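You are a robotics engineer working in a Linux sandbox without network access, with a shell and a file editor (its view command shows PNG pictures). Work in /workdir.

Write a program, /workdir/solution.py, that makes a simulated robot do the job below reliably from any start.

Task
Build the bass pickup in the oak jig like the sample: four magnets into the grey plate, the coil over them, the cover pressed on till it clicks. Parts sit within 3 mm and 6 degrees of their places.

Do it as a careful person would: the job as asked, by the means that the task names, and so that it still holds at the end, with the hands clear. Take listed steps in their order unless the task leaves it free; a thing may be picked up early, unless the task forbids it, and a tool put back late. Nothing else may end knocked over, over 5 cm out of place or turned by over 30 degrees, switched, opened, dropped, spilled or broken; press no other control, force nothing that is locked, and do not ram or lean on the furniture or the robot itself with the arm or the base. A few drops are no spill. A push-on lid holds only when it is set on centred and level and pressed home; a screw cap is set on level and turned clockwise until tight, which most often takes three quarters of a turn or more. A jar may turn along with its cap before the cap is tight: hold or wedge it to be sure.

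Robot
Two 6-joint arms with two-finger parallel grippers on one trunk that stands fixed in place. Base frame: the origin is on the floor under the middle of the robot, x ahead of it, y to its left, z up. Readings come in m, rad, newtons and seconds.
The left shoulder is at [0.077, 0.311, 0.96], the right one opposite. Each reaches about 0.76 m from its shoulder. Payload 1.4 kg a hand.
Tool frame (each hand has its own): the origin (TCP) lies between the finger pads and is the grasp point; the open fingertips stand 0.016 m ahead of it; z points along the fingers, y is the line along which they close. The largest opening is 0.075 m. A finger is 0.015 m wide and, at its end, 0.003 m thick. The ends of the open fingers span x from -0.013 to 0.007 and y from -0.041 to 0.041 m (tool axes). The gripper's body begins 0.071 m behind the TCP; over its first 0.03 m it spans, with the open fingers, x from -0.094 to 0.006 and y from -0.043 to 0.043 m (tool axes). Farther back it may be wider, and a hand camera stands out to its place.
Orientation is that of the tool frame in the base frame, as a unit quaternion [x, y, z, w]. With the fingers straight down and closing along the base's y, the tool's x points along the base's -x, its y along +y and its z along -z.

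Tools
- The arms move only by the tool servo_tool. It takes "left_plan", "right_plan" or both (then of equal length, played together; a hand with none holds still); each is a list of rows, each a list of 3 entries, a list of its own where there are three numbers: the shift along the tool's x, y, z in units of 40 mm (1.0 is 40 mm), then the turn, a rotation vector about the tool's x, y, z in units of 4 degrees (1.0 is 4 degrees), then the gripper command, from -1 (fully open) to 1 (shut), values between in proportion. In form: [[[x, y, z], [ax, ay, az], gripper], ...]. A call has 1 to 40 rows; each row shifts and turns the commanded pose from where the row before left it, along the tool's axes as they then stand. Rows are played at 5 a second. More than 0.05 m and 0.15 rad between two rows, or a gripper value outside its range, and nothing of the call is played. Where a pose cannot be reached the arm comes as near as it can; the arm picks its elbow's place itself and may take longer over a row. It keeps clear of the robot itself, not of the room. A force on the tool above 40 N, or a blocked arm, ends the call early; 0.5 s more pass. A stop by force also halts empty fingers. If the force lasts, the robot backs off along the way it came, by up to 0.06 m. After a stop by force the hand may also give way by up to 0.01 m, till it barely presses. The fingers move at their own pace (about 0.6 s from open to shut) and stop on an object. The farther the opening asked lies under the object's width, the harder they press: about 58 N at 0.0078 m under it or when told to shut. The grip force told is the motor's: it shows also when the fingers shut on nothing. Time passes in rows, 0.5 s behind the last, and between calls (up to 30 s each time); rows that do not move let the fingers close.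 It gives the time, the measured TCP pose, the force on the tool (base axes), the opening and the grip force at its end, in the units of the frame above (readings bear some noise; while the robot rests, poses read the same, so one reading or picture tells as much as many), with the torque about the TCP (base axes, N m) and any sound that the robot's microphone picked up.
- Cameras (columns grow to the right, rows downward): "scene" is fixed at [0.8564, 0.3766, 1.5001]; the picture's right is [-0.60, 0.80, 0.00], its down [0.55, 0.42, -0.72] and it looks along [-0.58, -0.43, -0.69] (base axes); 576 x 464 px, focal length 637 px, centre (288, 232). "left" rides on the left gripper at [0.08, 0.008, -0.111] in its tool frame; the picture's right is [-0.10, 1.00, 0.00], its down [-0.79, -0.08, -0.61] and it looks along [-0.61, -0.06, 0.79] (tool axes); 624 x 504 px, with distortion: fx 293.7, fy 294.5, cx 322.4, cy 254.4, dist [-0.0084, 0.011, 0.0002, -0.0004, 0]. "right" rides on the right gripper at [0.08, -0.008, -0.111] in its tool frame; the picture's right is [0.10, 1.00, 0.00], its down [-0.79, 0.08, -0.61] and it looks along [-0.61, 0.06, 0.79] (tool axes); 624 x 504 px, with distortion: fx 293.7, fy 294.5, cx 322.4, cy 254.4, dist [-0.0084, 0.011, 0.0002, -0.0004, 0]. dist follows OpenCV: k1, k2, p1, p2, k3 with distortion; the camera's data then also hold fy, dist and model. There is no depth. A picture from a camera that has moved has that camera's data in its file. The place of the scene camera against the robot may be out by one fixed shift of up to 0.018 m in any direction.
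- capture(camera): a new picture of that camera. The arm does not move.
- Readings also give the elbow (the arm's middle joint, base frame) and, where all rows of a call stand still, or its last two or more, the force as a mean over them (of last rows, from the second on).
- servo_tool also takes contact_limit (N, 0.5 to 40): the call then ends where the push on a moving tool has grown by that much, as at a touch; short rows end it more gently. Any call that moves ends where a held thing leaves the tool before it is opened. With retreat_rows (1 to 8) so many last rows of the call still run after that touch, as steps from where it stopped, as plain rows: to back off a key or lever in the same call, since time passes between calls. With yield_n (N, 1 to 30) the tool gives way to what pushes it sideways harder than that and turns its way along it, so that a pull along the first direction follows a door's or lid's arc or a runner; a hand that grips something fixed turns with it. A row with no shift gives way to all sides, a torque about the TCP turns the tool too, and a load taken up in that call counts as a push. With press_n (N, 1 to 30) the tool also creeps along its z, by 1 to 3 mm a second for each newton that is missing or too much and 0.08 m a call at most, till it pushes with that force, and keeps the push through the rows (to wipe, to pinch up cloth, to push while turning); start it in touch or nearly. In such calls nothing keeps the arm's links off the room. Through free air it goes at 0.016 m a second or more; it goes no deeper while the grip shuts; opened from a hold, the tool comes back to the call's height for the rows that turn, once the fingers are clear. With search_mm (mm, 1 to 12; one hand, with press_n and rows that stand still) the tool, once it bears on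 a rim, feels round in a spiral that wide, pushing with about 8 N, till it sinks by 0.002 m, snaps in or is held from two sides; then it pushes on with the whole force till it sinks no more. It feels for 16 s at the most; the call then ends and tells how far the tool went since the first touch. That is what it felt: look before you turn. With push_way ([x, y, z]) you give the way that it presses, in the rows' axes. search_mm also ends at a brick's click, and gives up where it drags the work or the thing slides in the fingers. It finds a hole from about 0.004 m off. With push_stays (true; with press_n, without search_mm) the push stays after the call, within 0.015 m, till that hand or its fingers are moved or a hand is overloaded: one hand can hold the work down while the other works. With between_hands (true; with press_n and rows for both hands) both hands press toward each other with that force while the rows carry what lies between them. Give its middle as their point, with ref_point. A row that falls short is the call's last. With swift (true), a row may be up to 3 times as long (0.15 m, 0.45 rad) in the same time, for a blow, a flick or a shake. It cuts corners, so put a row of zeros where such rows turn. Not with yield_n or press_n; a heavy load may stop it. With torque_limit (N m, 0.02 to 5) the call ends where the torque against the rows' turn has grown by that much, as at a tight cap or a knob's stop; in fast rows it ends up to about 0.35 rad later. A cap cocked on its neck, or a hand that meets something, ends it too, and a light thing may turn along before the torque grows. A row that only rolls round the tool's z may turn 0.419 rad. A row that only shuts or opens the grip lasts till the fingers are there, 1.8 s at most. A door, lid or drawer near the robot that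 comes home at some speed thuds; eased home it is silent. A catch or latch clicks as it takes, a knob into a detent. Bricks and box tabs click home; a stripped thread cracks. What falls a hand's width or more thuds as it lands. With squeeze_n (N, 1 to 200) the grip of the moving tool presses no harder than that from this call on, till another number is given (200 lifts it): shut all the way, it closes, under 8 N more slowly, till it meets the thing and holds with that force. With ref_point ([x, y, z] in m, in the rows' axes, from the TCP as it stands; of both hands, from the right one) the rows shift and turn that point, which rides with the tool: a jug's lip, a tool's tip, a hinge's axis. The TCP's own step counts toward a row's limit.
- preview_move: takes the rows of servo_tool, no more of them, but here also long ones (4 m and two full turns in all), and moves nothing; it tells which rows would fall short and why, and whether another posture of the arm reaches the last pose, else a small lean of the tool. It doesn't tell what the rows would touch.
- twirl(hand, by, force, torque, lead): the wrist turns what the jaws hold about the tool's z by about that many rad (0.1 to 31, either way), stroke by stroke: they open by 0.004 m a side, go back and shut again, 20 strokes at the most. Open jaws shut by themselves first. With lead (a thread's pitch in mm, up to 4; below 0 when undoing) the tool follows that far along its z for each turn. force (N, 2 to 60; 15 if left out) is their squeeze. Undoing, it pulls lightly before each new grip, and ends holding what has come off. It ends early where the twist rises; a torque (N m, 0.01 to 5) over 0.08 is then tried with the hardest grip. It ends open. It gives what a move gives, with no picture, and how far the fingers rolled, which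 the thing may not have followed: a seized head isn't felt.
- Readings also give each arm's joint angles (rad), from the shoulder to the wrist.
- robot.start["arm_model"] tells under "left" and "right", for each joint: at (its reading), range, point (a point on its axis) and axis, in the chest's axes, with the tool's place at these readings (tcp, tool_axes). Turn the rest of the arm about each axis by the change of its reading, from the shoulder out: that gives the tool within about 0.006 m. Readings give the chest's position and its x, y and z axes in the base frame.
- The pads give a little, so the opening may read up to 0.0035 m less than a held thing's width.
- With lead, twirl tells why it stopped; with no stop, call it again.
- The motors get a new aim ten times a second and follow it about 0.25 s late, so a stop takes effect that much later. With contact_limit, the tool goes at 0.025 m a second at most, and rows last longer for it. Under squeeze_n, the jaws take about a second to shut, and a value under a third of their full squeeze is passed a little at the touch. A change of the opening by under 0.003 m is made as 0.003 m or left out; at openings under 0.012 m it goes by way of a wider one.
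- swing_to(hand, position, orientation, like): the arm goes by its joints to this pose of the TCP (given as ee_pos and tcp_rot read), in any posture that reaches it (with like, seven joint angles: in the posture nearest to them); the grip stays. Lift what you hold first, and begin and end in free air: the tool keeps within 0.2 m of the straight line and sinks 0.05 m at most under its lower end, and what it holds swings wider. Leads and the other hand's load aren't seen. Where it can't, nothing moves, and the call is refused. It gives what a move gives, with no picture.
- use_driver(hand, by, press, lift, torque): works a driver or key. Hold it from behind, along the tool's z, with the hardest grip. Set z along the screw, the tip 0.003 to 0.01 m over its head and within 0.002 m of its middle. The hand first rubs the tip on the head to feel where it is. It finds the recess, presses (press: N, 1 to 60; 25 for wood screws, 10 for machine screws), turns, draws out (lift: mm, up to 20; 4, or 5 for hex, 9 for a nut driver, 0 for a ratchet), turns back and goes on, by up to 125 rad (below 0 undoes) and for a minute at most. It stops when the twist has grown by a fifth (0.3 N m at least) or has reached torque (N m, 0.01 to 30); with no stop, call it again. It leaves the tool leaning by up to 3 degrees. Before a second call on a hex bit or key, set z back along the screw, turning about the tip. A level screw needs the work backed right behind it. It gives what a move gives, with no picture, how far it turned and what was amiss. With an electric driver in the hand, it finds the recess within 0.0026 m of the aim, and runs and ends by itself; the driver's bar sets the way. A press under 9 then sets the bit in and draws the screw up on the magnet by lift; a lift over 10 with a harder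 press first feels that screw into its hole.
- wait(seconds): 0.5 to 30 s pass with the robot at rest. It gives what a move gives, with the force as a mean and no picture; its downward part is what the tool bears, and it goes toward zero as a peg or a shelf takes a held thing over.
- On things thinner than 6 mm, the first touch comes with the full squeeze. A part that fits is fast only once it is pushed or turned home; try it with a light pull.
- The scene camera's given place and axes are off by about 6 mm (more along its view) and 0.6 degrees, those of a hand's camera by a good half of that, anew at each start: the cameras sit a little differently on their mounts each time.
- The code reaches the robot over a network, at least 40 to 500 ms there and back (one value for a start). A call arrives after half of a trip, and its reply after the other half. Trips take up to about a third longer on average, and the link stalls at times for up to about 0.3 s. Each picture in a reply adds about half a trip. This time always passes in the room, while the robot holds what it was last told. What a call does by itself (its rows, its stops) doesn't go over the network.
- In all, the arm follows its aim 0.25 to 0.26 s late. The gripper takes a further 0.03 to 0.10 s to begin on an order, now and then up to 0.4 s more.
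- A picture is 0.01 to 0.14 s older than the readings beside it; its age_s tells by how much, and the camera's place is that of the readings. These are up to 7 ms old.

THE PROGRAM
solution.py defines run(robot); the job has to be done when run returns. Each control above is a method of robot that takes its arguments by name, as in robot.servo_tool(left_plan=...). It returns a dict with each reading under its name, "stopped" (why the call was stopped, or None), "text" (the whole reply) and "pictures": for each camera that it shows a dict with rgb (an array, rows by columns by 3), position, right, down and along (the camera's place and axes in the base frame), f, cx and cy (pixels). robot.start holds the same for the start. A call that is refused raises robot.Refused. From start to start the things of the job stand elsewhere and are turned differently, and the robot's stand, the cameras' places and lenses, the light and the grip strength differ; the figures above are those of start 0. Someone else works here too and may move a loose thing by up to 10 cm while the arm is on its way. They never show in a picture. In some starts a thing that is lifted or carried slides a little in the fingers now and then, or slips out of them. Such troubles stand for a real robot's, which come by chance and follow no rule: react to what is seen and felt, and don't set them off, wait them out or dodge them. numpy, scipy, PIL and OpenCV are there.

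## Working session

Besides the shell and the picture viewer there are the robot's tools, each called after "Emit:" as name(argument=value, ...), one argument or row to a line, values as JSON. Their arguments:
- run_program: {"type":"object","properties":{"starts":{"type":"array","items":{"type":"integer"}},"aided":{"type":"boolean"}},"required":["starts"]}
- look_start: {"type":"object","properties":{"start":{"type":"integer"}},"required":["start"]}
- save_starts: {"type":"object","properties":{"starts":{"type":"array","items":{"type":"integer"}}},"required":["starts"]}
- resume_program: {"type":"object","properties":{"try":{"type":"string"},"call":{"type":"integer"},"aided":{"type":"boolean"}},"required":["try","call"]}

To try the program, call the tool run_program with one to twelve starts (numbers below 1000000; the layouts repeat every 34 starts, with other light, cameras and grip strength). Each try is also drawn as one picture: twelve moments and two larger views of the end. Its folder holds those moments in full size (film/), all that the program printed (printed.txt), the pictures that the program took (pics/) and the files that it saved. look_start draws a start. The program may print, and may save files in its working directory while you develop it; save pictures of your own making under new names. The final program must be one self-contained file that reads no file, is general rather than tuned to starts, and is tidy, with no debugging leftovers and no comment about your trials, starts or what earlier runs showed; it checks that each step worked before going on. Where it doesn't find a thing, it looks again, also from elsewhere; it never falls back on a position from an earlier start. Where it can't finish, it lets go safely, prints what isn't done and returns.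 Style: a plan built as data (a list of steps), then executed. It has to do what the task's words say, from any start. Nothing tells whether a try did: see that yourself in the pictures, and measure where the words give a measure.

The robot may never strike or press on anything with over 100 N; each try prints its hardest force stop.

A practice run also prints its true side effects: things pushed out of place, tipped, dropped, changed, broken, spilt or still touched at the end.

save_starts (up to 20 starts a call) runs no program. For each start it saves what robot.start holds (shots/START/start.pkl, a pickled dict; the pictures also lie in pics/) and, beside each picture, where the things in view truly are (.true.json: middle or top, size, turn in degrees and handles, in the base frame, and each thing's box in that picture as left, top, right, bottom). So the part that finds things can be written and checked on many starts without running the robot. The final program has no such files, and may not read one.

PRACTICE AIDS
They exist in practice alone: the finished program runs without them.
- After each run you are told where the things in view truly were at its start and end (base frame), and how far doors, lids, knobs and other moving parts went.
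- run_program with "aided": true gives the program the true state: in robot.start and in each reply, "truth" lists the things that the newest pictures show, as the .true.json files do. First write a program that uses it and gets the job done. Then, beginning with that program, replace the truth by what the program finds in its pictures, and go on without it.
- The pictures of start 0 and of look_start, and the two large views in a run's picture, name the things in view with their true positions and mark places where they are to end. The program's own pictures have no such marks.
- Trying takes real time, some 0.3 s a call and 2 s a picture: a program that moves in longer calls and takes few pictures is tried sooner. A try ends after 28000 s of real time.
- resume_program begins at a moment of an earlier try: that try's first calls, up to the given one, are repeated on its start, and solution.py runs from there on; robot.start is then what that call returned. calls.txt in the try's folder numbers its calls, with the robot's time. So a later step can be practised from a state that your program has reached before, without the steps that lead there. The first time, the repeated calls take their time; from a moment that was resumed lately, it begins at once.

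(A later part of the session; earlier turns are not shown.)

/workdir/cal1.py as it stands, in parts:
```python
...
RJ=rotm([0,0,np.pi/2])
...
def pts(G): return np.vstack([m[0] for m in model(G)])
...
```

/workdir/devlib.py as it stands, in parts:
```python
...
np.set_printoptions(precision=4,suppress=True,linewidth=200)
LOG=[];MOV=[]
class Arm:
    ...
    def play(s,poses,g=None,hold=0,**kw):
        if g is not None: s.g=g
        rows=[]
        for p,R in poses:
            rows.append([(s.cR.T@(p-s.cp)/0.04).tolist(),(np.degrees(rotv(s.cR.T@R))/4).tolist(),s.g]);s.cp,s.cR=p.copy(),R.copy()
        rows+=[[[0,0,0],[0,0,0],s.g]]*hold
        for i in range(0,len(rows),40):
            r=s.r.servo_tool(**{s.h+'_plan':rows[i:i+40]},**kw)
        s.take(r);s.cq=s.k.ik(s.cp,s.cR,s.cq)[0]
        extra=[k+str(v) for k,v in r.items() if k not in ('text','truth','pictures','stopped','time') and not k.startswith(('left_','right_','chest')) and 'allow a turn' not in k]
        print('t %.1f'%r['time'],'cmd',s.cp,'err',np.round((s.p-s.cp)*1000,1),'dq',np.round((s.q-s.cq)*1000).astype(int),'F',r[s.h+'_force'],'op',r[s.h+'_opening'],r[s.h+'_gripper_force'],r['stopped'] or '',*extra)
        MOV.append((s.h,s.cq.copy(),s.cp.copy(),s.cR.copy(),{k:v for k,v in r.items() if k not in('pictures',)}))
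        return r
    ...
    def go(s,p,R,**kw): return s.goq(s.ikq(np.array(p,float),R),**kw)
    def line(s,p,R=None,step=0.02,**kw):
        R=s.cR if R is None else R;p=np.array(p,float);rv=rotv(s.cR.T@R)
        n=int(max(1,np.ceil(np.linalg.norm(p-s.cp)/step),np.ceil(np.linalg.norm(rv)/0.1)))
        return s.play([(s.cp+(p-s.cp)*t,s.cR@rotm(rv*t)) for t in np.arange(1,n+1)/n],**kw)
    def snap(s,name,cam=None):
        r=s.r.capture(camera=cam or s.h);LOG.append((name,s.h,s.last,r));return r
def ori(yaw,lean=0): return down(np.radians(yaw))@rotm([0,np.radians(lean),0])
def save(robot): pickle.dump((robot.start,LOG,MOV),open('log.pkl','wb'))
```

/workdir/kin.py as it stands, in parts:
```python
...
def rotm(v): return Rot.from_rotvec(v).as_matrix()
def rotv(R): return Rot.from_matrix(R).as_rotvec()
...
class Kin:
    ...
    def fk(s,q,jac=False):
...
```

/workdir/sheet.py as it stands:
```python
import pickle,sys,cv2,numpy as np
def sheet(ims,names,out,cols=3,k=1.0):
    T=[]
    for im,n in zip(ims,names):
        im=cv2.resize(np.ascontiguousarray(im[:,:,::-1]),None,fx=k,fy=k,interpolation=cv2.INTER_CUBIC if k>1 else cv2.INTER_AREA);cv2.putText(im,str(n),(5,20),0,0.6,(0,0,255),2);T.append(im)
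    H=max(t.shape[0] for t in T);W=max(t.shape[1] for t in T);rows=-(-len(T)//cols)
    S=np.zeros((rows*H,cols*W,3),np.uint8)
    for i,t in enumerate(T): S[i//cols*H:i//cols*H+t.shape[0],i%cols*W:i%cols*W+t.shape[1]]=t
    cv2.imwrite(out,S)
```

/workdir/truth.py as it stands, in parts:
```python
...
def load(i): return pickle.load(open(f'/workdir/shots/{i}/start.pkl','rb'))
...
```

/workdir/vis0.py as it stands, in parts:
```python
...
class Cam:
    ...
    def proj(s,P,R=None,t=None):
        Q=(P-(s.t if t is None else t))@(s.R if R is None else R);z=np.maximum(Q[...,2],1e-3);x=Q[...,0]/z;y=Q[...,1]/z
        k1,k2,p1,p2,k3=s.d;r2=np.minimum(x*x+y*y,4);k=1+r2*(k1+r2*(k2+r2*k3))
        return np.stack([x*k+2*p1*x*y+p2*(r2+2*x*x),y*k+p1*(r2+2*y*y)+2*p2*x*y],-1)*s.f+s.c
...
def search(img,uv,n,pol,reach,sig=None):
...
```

```bash
cd /workdir; cat > cal4.py <<'E'
from cal1 import *
G,V=pickle.load(open('cal2.pkl','rb'));P0=pts(G)
def info(v):
    c=Cam(v['pic']);idx,uv,n,cl=v['m']
    def f(x):
        D=rotm(x[:3]);return np.r_[((c.proj(P0[idx],D@v['R'],D@v['t']+x[3:6])-uv)*n).sum(1)+x[6+np.minimum(cl,2)],x[6:9]*10]
    x=np.r_[np.zeros(6),v['b']];r=f(x);Jm=np.array([(f(x+e*1e-6)-r)/1e-6 for e in np.eye(9)]).T
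    return np.linalg.inv(Jm.T@Jm)[:6,:6]*(.6**2)
for run in('007_start4','007_start29'):
  st,L,M=pickle.load(open(f'runs/{run}/log.pkl','rb'))
  for h in('left','right'):
    W=[v for v in V if v['run']==run and v['h']==h];k=Kin(st,h);print(run,h,len(W))
    D=[]
    for v in W:
        c=Cam(v['pic']);p=np.array(v['r'][h+'_ee_pos']);q=np.array(v['r'][h+'_joint angles'])[J]
        cq=[m[1] for m in M if m[0]==h and m[4]['time']==v['r']['time']][0]
        pp,RR,Jc=k.fk(q,True)
        # camera twist (rot, shift) per joint
        Tw=np.vstack([Jc[3:],Jc[:3]+np.cross(Jc[3:].T,c.t-pp).T])
        axes=Jc[3:].T
        wrist=pp-RR@np.array([.043,0,.13]);
        grav=np.array([(Jc[:3,j]+np.cross(axes[j],wrist-pp))[2] for j in range(6)])
        A=[Tw,np.vstack([c.R,np.zeros((3,3))]),np.vstack([np.zeros((3,3)),c.R]),np.vstack([np.zeros((3,3)),np.eye(3)]),
           np.vstack([np.eye(3),np.cross(np.eye(3),c.t-k.pt[0]).T]),Tw*np.sign(q-cq),Tw*grav,Tw*(q-[.7,.7,1.1,1.2,1.57,0])]
        Rt=RJ@v['R'];tt=RJ@v['t']+v['c'];y=np.r_[rotv(Rt@c.R.T),tt-c.t]
        # residual expressed about the plate
        S=np.eye(6);S[3:,:3]=np.cross(np.eye(3),v['c']-tt).T
        B=np.kron(np.eye(2),RJ);C=B@info(v)@B.T+np.diag([.001]*3+[.0003]*3)**2
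        D.append(([S@a for a in A],S@y,np.linalg.cholesky(np.linalg.inv(C)).T))
    names=['joint','camrot','camshift','baseshift','baserot','lash','grav','scale'];sig=[.03,.006,.002,.002,.005,.004,.05,.02]
    for use in([0,1,2],[0,1,2,5],[0,1,2,5,6],[0,1,2,3,4,5,6],[0,1,2,5,6,7]):
        pr=np.concatenate([np.full(D[0][0][u].shape[1],1/sig[u]) for u in use])
        As=[np.hstack([d[0][u] for u in use]) for d in D];w=np.ones(len(D))
        for it in range(5):
            x=np.linalg.lstsq(np.vstack([d[2]@a*ww for d,a,ww in zip(D,As,w)]+[np.diag(pr)]),np.concatenate([d[2]@d[1]*ww for d,ww in zip(D,w)]+[0*pr]),rcond=None)[0]
            E=np.array([a@x-d[1] for d,a in zip(D,As)]);w=1/np.sqrt(1+np.array([np.sum((d[2]@e)**2) for d,e in zip(D,E)])/20)
        print('  ',[names[u] for u in use],'rot deg',(np.degrees(np.median(abs(E[:,:3]),0))*1.48).round(2),'mm',(np.median(abs(E[:,3:]),0)*1480).round(2))
        if use in([0,1,2,5,6],[0,1,2,5,6,7]):
            i=0
            for u in use: n=D[0][0][u].shape[1];print('        ',names[u],(x[i:i+n]*1000).round(1),end='');i+=n
            print()
E
python3 cal4.py
```

```text
007_start4 left 34
   ['joint', 'camrot', 'camshift'] rot deg [0.21 0.71 0.28] mm [1.39 1.06 0.86]
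   ['joint', 'camrot', 'camshift', 'lash'] rot deg [0.27 0.68 0.14] mm [0.79 0.73 0.62]
   ['joint', 'camrot', 'camshift', 'lash', 'grav'] rot deg [0.31 0.69 0.15] mm [0.65 0.63 0.48]
         joint [-27.3   9.6 -44.5  33.9 -28.   15.7]         camrot [ 2.2 -5.4 -1.9]         camshift [-2.3  1.2 -1.4]         lash [3.3 1.3 0.1 0.7 2.1 0.7]         grav [  -0.   -15.4 -129.7 -102.7  -29.7    0.1]
   ['joint', 'camrot', 'camshift', 'baseshift', 'baserot', 'lash', 'grav'] rot deg [0.19 0.53 0.09] mm [0.29 0.33 0.36]
   ['joint', 'camrot', 'camshift', 'lash', 'grav', 'scale'] rot deg [0.31 0.68 0.16] mm [0.61 0.7  0.49]
         joint [-28.2   9.2 -47.5  46.5 -29.2  15.1]         camrot [ 2.8 -5.5 -1.7]         camshift [-2.4 -0.3  0.6]         lash [3.1 1.2 0.3 0.5 1.9 0.7]         grav [  -0.   -16.1 -101.3  -55.3    0.9    0.7]         scale [ -0.1   2.6   0.8 -15.5 -10.8  -0. ]
007_start4 right 25
   ['joint', 'camrot', 'camshift'] rot deg [0.35 1.16 0.15] mm [1.74 1.99 1.39]
   ['joint', 'camrot', 'camshift', 'lash'] rot deg [0.34 0.91 0.13] mm [1.1  0.77 0.76]
   ['joint', 'camrot', 'camshift', 'lash', 'grav'] rot deg [0.24 0.66 0.11] mm [0.47 0.41 0.98]
         joint [  0.   23.9 -54.3  39.7  34.    9.5]         camrot [ 2.5 -2.2 -1.8]         camshift [ 0.9 -0.1  9.4]         lash [ 3.   1.5 -0.7  0.7  1.8 -0.3]         grav [  -0.    17.5 -121.5 -133.4   91.4    2.2]
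   ['joint', 'camrot', 'camshift', 'baseshift', 'baserot', 'lash', 'grav'] rot deg [0.25 0.74 0.1 ] mm [0.38 0.54 0.61]
   ['joint', 'camrot', 'camshift', 'lash', 'grav', 'scale'] rot deg [0.22 0.69 0.16] mm [0.52 0.64 0.9 ]
         joint [ -1.2  15.7 -37.3  37.4  33.2  10.4]         camrot [ 2.1 -2.9 -2.8]         camshift [1.  1.4 7.6]         lash [ 2.9  1.4 -0.8  0.4  2.6  0.2]         grav [ -0.  -13.8 -57.1 -69.3   6.1   3. ]         scale [ -8.2 -13.1  -3.9  -8.9   8.5  -0.3]
007_start29 left 32
   ['joint', 'camrot', 'camshift'] rot deg [0.11 1.28 0.22] mm [0.94 1.66 1.15]
   ['joint', 'camrot', 'camshift', 'lash'] rot deg [0.13 1.14 0.08] mm [0.72 0.93 1.26]
   ['joint', 'camrot', 'camshift', 'lash', 'grav'] rot deg [0.16 0.97 0.07] mm [0.49 0.68 0.47]
         joint [  1.4 -94.2  64.5 -70.8  -6.9  45.7]         camrot [0.4 1.3 2.2]         camshift [-2.4  4.1  0.2]         lash [ 2.5  0.7  0.8 -0.6  1.3  0.7]         grav [  -0.  -129.3  -15.3   32.5 -223.7   -0.2]
   ['joint', 'camrot', 'camshift', 'baseshift', 'baserot', 'lash', 'grav'] rot deg [0.13 0.39 0.06] mm [0.22 0.22 0.23]
   ['joint', 'camrot', 'camshift', 'lash', 'grav', 'scale'] rot deg [0.22 0.67 0.11] mm [0.49 0.26 0.33]
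         joint [  4.5 -65.1  67.6 -74.8  -7.8  44.6]         camrot [1.8 2.8 3.3]         camshift [-2.1  2.3  3.1]         lash [2.8 1.  0.5 0.1 0.7 0.4]         grav [  0.  -32.2 -42.4 -75.1  -7.2  -1.7]         scale [ 13.9  17.9  -9.   -1.3 -13.6  -0.8]
007_start29 right 26
   ['joint', 'camrot', 'camshift'] rot deg [0.42 0.72 0.27] mm [1.02 1.77 0.86]
   ['joint', 'camrot', 'camshift', 'lash'] rot deg [0.36 0.67 0.21] mm [0.71 0.69 0.76]
   ['joint', 'camrot', 'camshift', 'lash', 'grav'] rot deg [0.37 0.61 0.21] mm [0.56 0.77 0.58]
         joint [ -3.8  11.6 -20.3  22.2   1.  -26.8]         camrot [10.2 -0.1 -4.2]         camshift [ 2.1  0.8 -4.3]         lash [ 2.4  0.9 -0.3 -0.1  1.3 -1. ]         grav [ -0.   -0.7 -30.9 -80.  -22.1   0.8]
   ['joint', 'camrot', 'camshift', 'baseshift', 'baserot', 'lash', 'grav'] rot deg [0.15 0.52 0.08] mm [0.39 0.47 0.44]
   ['joint', 'camrot', 'camshift', 'lash', 'grav', 'scale'] rot deg [0.34 0.79 0.17] mm [0.44 0.51 0.38]
         joint [ -5.7  10.8 -19.2  34.7  -2.2 -26. ]         camrot [ 8.9 -0.8 -5.3]         camshift [ 2.3  0.1 -3.8]         lash [ 2.3  0.9 -0.4 -0.3  1.1  0.3]         grav [  0.  -15.5  25.7 -39.4  -1.7   1.9]         scale [ -8.3  -0.2   2.6 -10.1 -12.6   0.7]
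```

```bash
cd /workdir; sed -i "s/^        print('t %.1f'/        say('t %.1f'/; s/^LOG=\[\];MOV=\[\]/LOG=[];MOV=[]\ndef say(*a): print(*a,file=open('say.txt','a'))/" devlib.py; cat > exp5.py <<'E'
def run(robot):
    A={h:Arm(robot,h) for h in('left','right')}
    for h,s in(('left',1),('right',-1)):
        A[h].go([.22,.47*s,1.0],ori(0))
    for h,s in(('left',1),('right',-1)):
        a=A[h];a.go([.10,.58*s,.93],ori(60*s,25));
        for op in(75,60,45,30,20,12,0):
            a.line(a.cp,g=1-2*op/75,hold=4);a.snap('f%d'%op)
        a.line(a.cp,g=-1);a.go([.22,.47*s,1.0],ori(0))
    l,r=A['left'],A['right']
    r.go([.36,-.08,.96],ori(0),g=.5,hold=3)
    l.go([.36,.12,.98],ori(-90,-45));l.snap('side1');r.snap('r1')
    l.go([.36,.06,.97],ori(-90,-45));l.snap('side2')
    l.go([.36,.14,.98],ori(-90,-45));r.go([.36,-.08,.96],ori(80));l.snap('side3');r.snap('r3')
    r.go([.36,-.08,.96],ori(80),g=-1,hold=3);l.snap('side4')
    r.go([.36,-.08,.96],ori(-70),g=-1,hold=3);l.snap('side5')
    save(robot)
E
cat kin.py devlib.py exp5.py > solution.py
```

```text
(no output)
```

Emit:
run_program(
  starts=[29],
  aided=true,
)

```text
start 29: the program ran to its end; ended at 76 s after 48 calls; force stops 0; side effects: none; picture: runs/008_start29/film.png
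truly, at the start (base frame, m): copper coil middle [0.425, 0.198, 0.806], turned 144.0 degrees; rod magnet middle [0.428, 0.134, 0.81], turned -70.0 degrees; rod magnet middle [0.31, -0.085, 0.81], turned 15.0 degrees; rod magnet middle [0.427, 0.277, 0.81], turned 38.0 degrees; rod magnet middle [0.425, -0.029, 0.81], turned 20.0 degrees; black pickup cover middle [0.363, -0.04, 0.808], turned 101.0 degrees; mounted sample pickup middle [0.48, -0.1, 0.814], turned -90.0 degrees; grey bobbin plate middle [0.485, 0.05, 0.817], turned -90.0 degrees; ink pad lid middle [0.585, -0.015, 0.814], turned to -0.0 degrees (shut 0.0, open 115.0); black ink pad middle [0.587, -0.015, 0.806], turned -90.0 degrees
truly, at the end (base frame, m): copper coil middle [0.425, 0.198, 0.806], turned 144.0 degrees; rod magnet middle [0.428, 0.134, 0.81], turned -70.0 degrees; rod magnet middle [0.31, -0.085, 0.81], turned 15.0 degrees; rod magnet middle [0.427, 0.277, 0.81], turned 38.0 degrees; rod magnet middle [0.425, -0.029, 0.81], turned 20.0 degrees; black pickup cover middle [0.363, -0.04, 0.808], turned 101.0 degrees; mounted sample pickup middle [0.48, -0.1, 0.814], turned -90.0 degrees; grey bobbin plate middle [0.485, 0.05, 0.817], turned -90.0 degrees; ink pad lid middle [0.585, -0.015, 0.814], turned to -0.0 degrees (shut 0.0, open 115.0); black ink pad middle [0.587, -0.015, 0.806], turned -90.0 degrees; rubber stamp middle [0.6, 0.09, 0.839], turned -90.0 degrees; mahogany offcut middle [0.68, -0.14, 0.822], turned -90.0 degrees; sanding block middle [0.76, -0.01, 0.815], turned 0.0 degrees
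truly, parts that move: ink pad lid turns from 0 (shut) to 115 (open) degrees: -0 at the start, -0 to -0 on the way, -0 at the end
UNREACH [0.1  0.58 0.93] [-1.323   0.6036  1.3973  1.5623  1.6861 -0.2509] 4.2993730464679913e-08
UNREACH [ 0.1  -0.58  0.93] [-1.3229  0.6033  1.3975  1.5624  1.6861 -0.2509] 4.322333979622783e-08
```

```bash
cd /workdir; python3 - <<'E'
from sheet import *
st,L,M=pickle.load(open('runs/008_start29/log.pkl','rb'))
g=lambda im:(255*(im/255.)**.7).astype(np.uint8)
ims=[g(l[3]['pictures'][l[1]]['rgb']) for l in L];n=[l[1]+l[0] for l in L]
I=[14,16,17,19,20,18]
sheet([ims[i] for i in I],[n[i] for i in I],'view/a.png',3,1)
I=[0,3,5,7,10,12]
sheet([ims[i][190:380,120:520] for i in I],[n[i] for i in I],'view/b.png',2,2.3)
E
```

```text
(no output)
```

View /workdir/view/a.png

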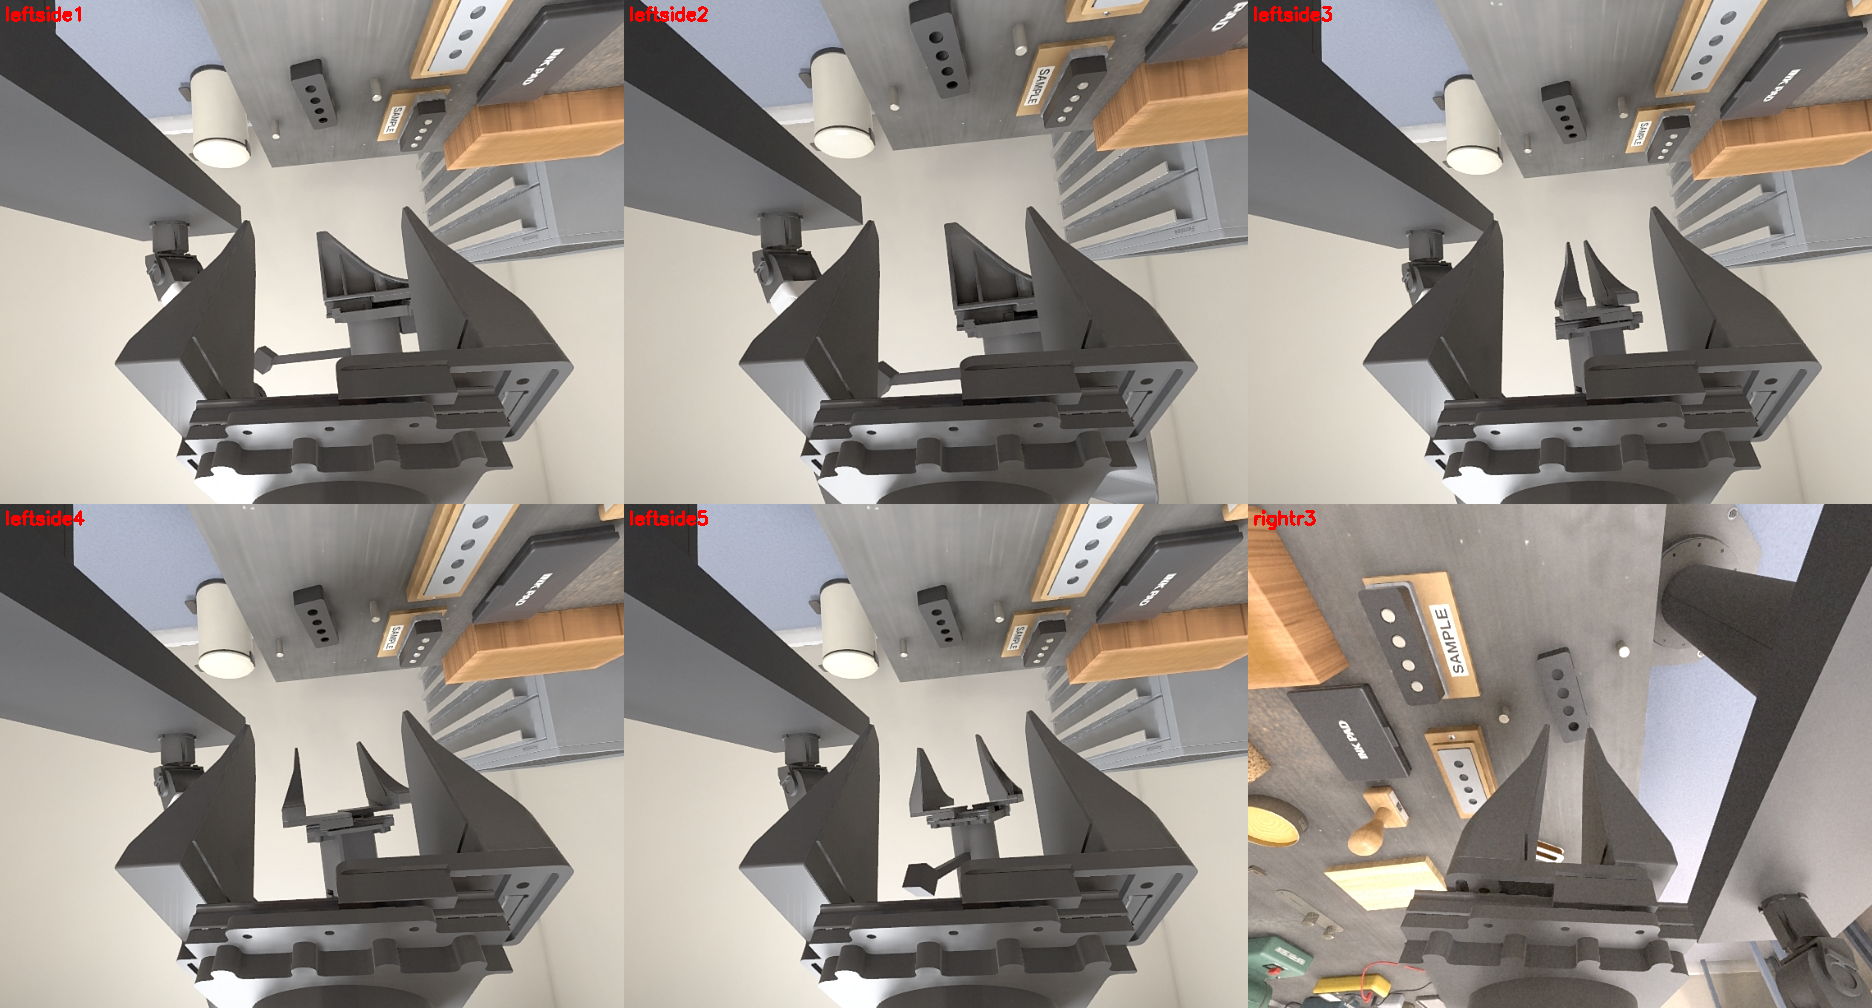

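View /workdir/view/b.png

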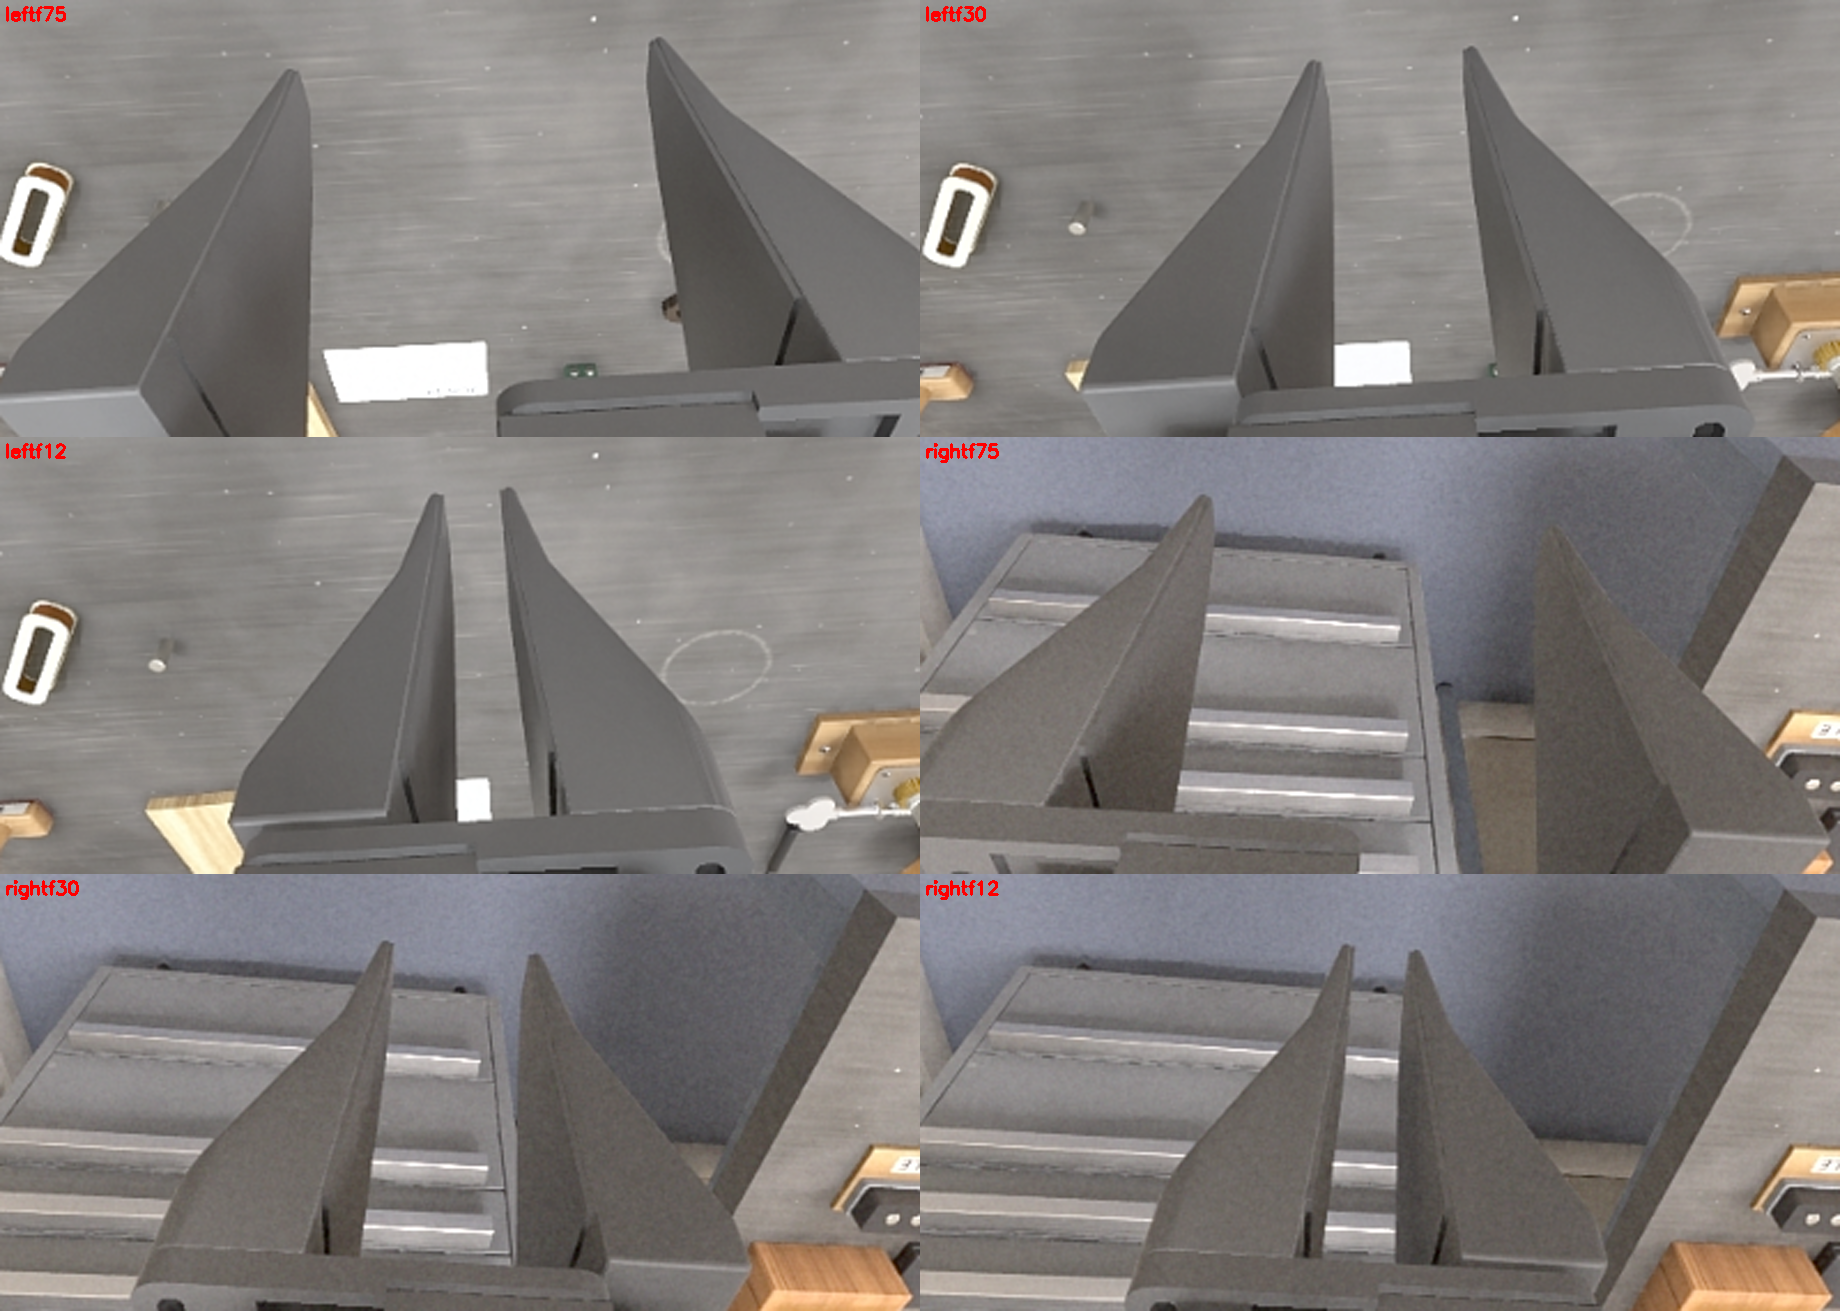

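```bash
cd /workdir; cat > fing1.py <<'E'
from vis0 import *;from truth import *;from sheet import sheet
from scipy.optimize import least_squares
np.set_printoptions(precision=2,suppress=True,linewidth=200)
def mounted(pic,r,h):
    c=Cam(pic);Rt=Rot.from_quat(r[h+'_tcp_rot']).as_matrix();return Rt.T@c.R,Rt.T@(c.t-r[h+'_ee_pos'])
MM={}
for h in('left','right'):
    m=[mounted(load(i)['pictures'][h],load(i),h) for i in range(34)]
    MM[h]=(Rot.from_matrix([x[0] for x in m]).mean().as_matrix(),np.mean([x[1] for x in m],0));print(h,MM[h][0].T.round(4).tolist(),(MM[h][1]*1000),np.std([x[1] for x in m],0)*1000)
st,L,M=pickle.load(open('runs/008_start29/log.pkl','rb'))
c=Cam(L[0][3]['pictures']['left']);R,t=MM['left']
def tri(a,b):
    return least_squares(lambda p:np.r_[c.proj((p+[0,.0375,0])*[1,-1,1],R,t)-a,c.proj((p+[0,.006,0])*[1,-1,1],R,t)-b],np.zeros(3)).x
X=np.array([tri((245,220.6),(308,215)),tri((219,256),(292.6,249.1)),tri((128.7,340),(225.7,337)),tri((249.5,220.4),(312.3,214.8)),tri((254.8,237),(315.5,231)),tri((254,360),(318,355))])
print(X*1000)
SEG=[(0,1,8,1),(1,2,16,1),(3,0,2,1),(4,3,3,1),(5,4,16,1)]
def model(X,op):
    P=[];T=[]
    for sg in(1,-1):
        for a,b,n,_ in SEG:
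            for s in(np.linspace(.12,.88,n) if n>2 else (.4,.6)): P.append((X[a]+(X[b]-X[a])*s+[0,op/2,0])*[1,sg,1]);T.append((X[b]-X[a])*[1,sg,1]*sg)
    return np.array(P),np.array(T)
G={}
for i in range(34):
    s=load(i)
    for h in MM: G[(i,h)]=[(Cam(s['pictures'][h]),s[h+'_opening'])]
for n,h,r,cp in L[:14]:
    if n!='f0': G[(29,h)].append((Cam(cp['pictures'][h]),r[h+'_opening']))
st4,L4,_=pickle.load(open('runs/004_start4/log.pkl','rb'))
for n,h,r,cp in L4:
    if r[h+'_opening']>.005: G[(4,h)].append((Cam(cp['pictures'][h]),r[h+'_opening']))
E_={k:np.zeros(7) for k in G}
def pose(h,x): return MM[h][0]@rotm(x[:3]),MM[h][1]+x[3:6]
def meas(k,reach):
    out=[]
    for c,op in G[k]:
        P,T=model(X,op);R,t=pose(k[1],E_[k]);uv=c.proj(P,R,t);d=c.proj(P+T*1e-3,R,t)-uv;n=np.c_[d[:,1],-d[:,0]];n/=np.linalg.norm(n,axis=1)[:,None]
        off,s=search(c.ch['blue'],uv,n,1,reach);ok=s>2.5
        out.append((c,op,ok,uv+off[:,None]*n,n))
    return out
def res(k,ms,x,X):
    R,t=pose(k[1],x)
    return np.concatenate([(((c.proj(model(X,op)[0],R,t)-uv)*n).sum(1)+x[6])[ok] for c,op,ok,uv,n in ms]+[x*[60,60,60,130,130,130,2]])
for it,reach in enumerate((12,10,6,4,3,2,2,2)):
    H=0;b=0;es=[]
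    for k in G:
        ms=meas(k,reach);s=least_squares(lambda x:res(k,ms,x,X),E_[k],loss='cauchy',f_scale=reach/5,x_scale=[.01]*3+[.001]*3+[.3]) if it<2 else None
        if s is not None: E_[k]=s.x
        x=np.r_[E_[k],X.ravel()];f=lambda x:res(k,ms,x[:7],x[7:].reshape(-1,3));r=f(x);Jm=np.array([(f(x+e*1e-6)-r)/1e-6 for e in np.eye(len(x))]).T
        w=1/np.sqrt(1+(r/(reach/5))**2);w[-7:]=1;Jm*=w[:,None];r=r*w;A,B=Jm[:,:7],Jm[:,7:];Pj=B-A@np.linalg.lstsq(A,B,rcond=None)[0];H=H+Pj.T@Pj;b=b+Pj.T@r;es.append((k,A,B,r))
    d=-np.linalg.solve(H+np.eye(18)*300**2,b)*(it>0);X=X+d.reshape(-1,3)
    for k,A,B,r in es: E_[k]=E_[k]-np.linalg.lstsq(A,r+B@d,rcond=None)[0]
    print(reach,np.median([np.median(abs(e[3])) for e in es]),(X*1000).ravel())
for h in MM:
    e=np.array([E_[(i,h)] for i in range(34)]);print(h,e.mean(0)*1000,e.std(0)*1000)
print({k:(E_[k]*1000) for k in E_ if k[0] in(4,29)})
pickle.dump((X,E_,MM),open('fing.pkl','wb'))
ims=[]
for k,j in(((29,'left'),1),((29,'left'),6),((29,'right'),4),((4,'right'),5),((7,'left'),0),((12,'right'),0)):
    c,op=G[k][j];im=cv2.resize(c.rgb.astype(np.uint8)[190:380,120:520],None,fx=2.3,fy=2.3,interpolation=cv2.INTER_CUBIC)
    for p in (c.proj(model(X,op)[0],*pose(k[1],E_[k]))-[120,190]+.5)*2.3: cv2.circle(im,(int(p[0]),int(p[1])),1,(255,255,0),-1)
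    ims.append(im)
sheet(ims,['']*6,'view/b.png',2)
E
time python3 fing1.py
```

```text
left [[-0.0977, 0.9952, -0.0003], [-0.7871, -0.0775, -0.6119], [-0.609, -0.0595, 0.7909]] [  80.5     7.85 -111.33] [0.65 0.4  0.51]
right [[0.0974, 0.9952, -0.0004], [-0.7871, 0.0767, -0.6121], [-0.6091, 0.0599, 0.7908]] [  80.25   -7.82 -111.22] [1.16 1.2  0.67]
[[  8.75   0.23  14.12]
 [  8.83   5.6  -13.42]
 [  8.02  23.52 -54.47]
 [  8.32  -1.82  14.7 ]
 [ -0.97  -2.38  13.93]
 [-43.86   0.45 -29.15]]
12 0.26548696074300826 [  8.75   0.23  14.12   8.83   5.6  -13.42   8.02  23.52 -54.47   8.32  -1.82  14.7   -0.97  -2.38  13.93 -43.86   0.45 -29.15]
10 0.24390942569772006 [  7.73   1.75  14.44   8.47   6.63 -14.31   8.28  26.15 -60.24   8.61  -1.21  12.05  -3.69  -1.34  11.79 -42.3    0.98 -30.38]
6 0.18146495302022847 [  7.05   2.26  14.82   7.72   7.03 -13.78   7.81  26.33 -60.15   7.38  -0.59  13.07  -5.24  -0.9   11.35 -42.44   1.25 -30.23]
4 0.13679945164351776 [  6.73   2.45  15.17   7.08   7.31 -12.89   7.47  26.58 -60.05   5.96  -0.03  14.88  -6.52  -0.57  11.74 -43.12   1.53 -29.6 ]
3 0.11230384043792352 [  6.39   2.61  15.58   6.64   7.44 -12.18   7.19  26.75 -59.98   5.32   0.15  15.7   -7.52  -0.36  12.16 -43.69   1.7  -29.09]
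2 0.09705621908783459 [  6.24   2.64  15.77   6.5    7.44 -12.01   7.    26.86 -59.94   5.02   0.21  16.14  -8.07  -0.32  12.03 -43.93   1.74 -28.88]
2 0.08793436482729036 [  6.18   2.65  15.84   6.43   7.43 -11.94   6.9   26.92 -59.91   4.88   0.22  16.31  -8.48  -0.31  11.75 -44.     1.76 -28.82]
2 0.08505258058833183 [  6.15   2.65  15.86   6.41   7.43 -11.91   6.85  26.95 -59.9    4.81   0.22  16.39  -8.83  -0.31  11.37 -44.02   1.76 -28.8 ]
left [ 0.33 -2.39 -1.6  -0.46 -0.14 -0.27  4.56] [ 5.68  5.27  7.11  2.63  1.77  3.75 79.9 ]
right [-0.56  0.24 -0.21  0.55  0.65  0.3   0.  ] [ 3.39  3.14  3.12  2.56  1.96  3.65 59.96]
{(4, 'left'): array([  0.17,  -6.79,  -1.53,   1.28,  -1.57,  -1.68, -19.67]), (4, 'right'): array([ -3.38,  -0.32,  -3.32,  -4.3 ,   0.75,   6.76, -82.88]), (29, 'left'): array([-0.61,  2.26, -0.36, -2.48, -2.2 ,  0.29,  8.8 ]), (29, 'right'): array([  3.92,  -4.4 ,   0.15,   4.38,   1.88,  -3.79, -13.97])}
real	0m22.513s
user	0m24.417s
sys	0m0.699s
```

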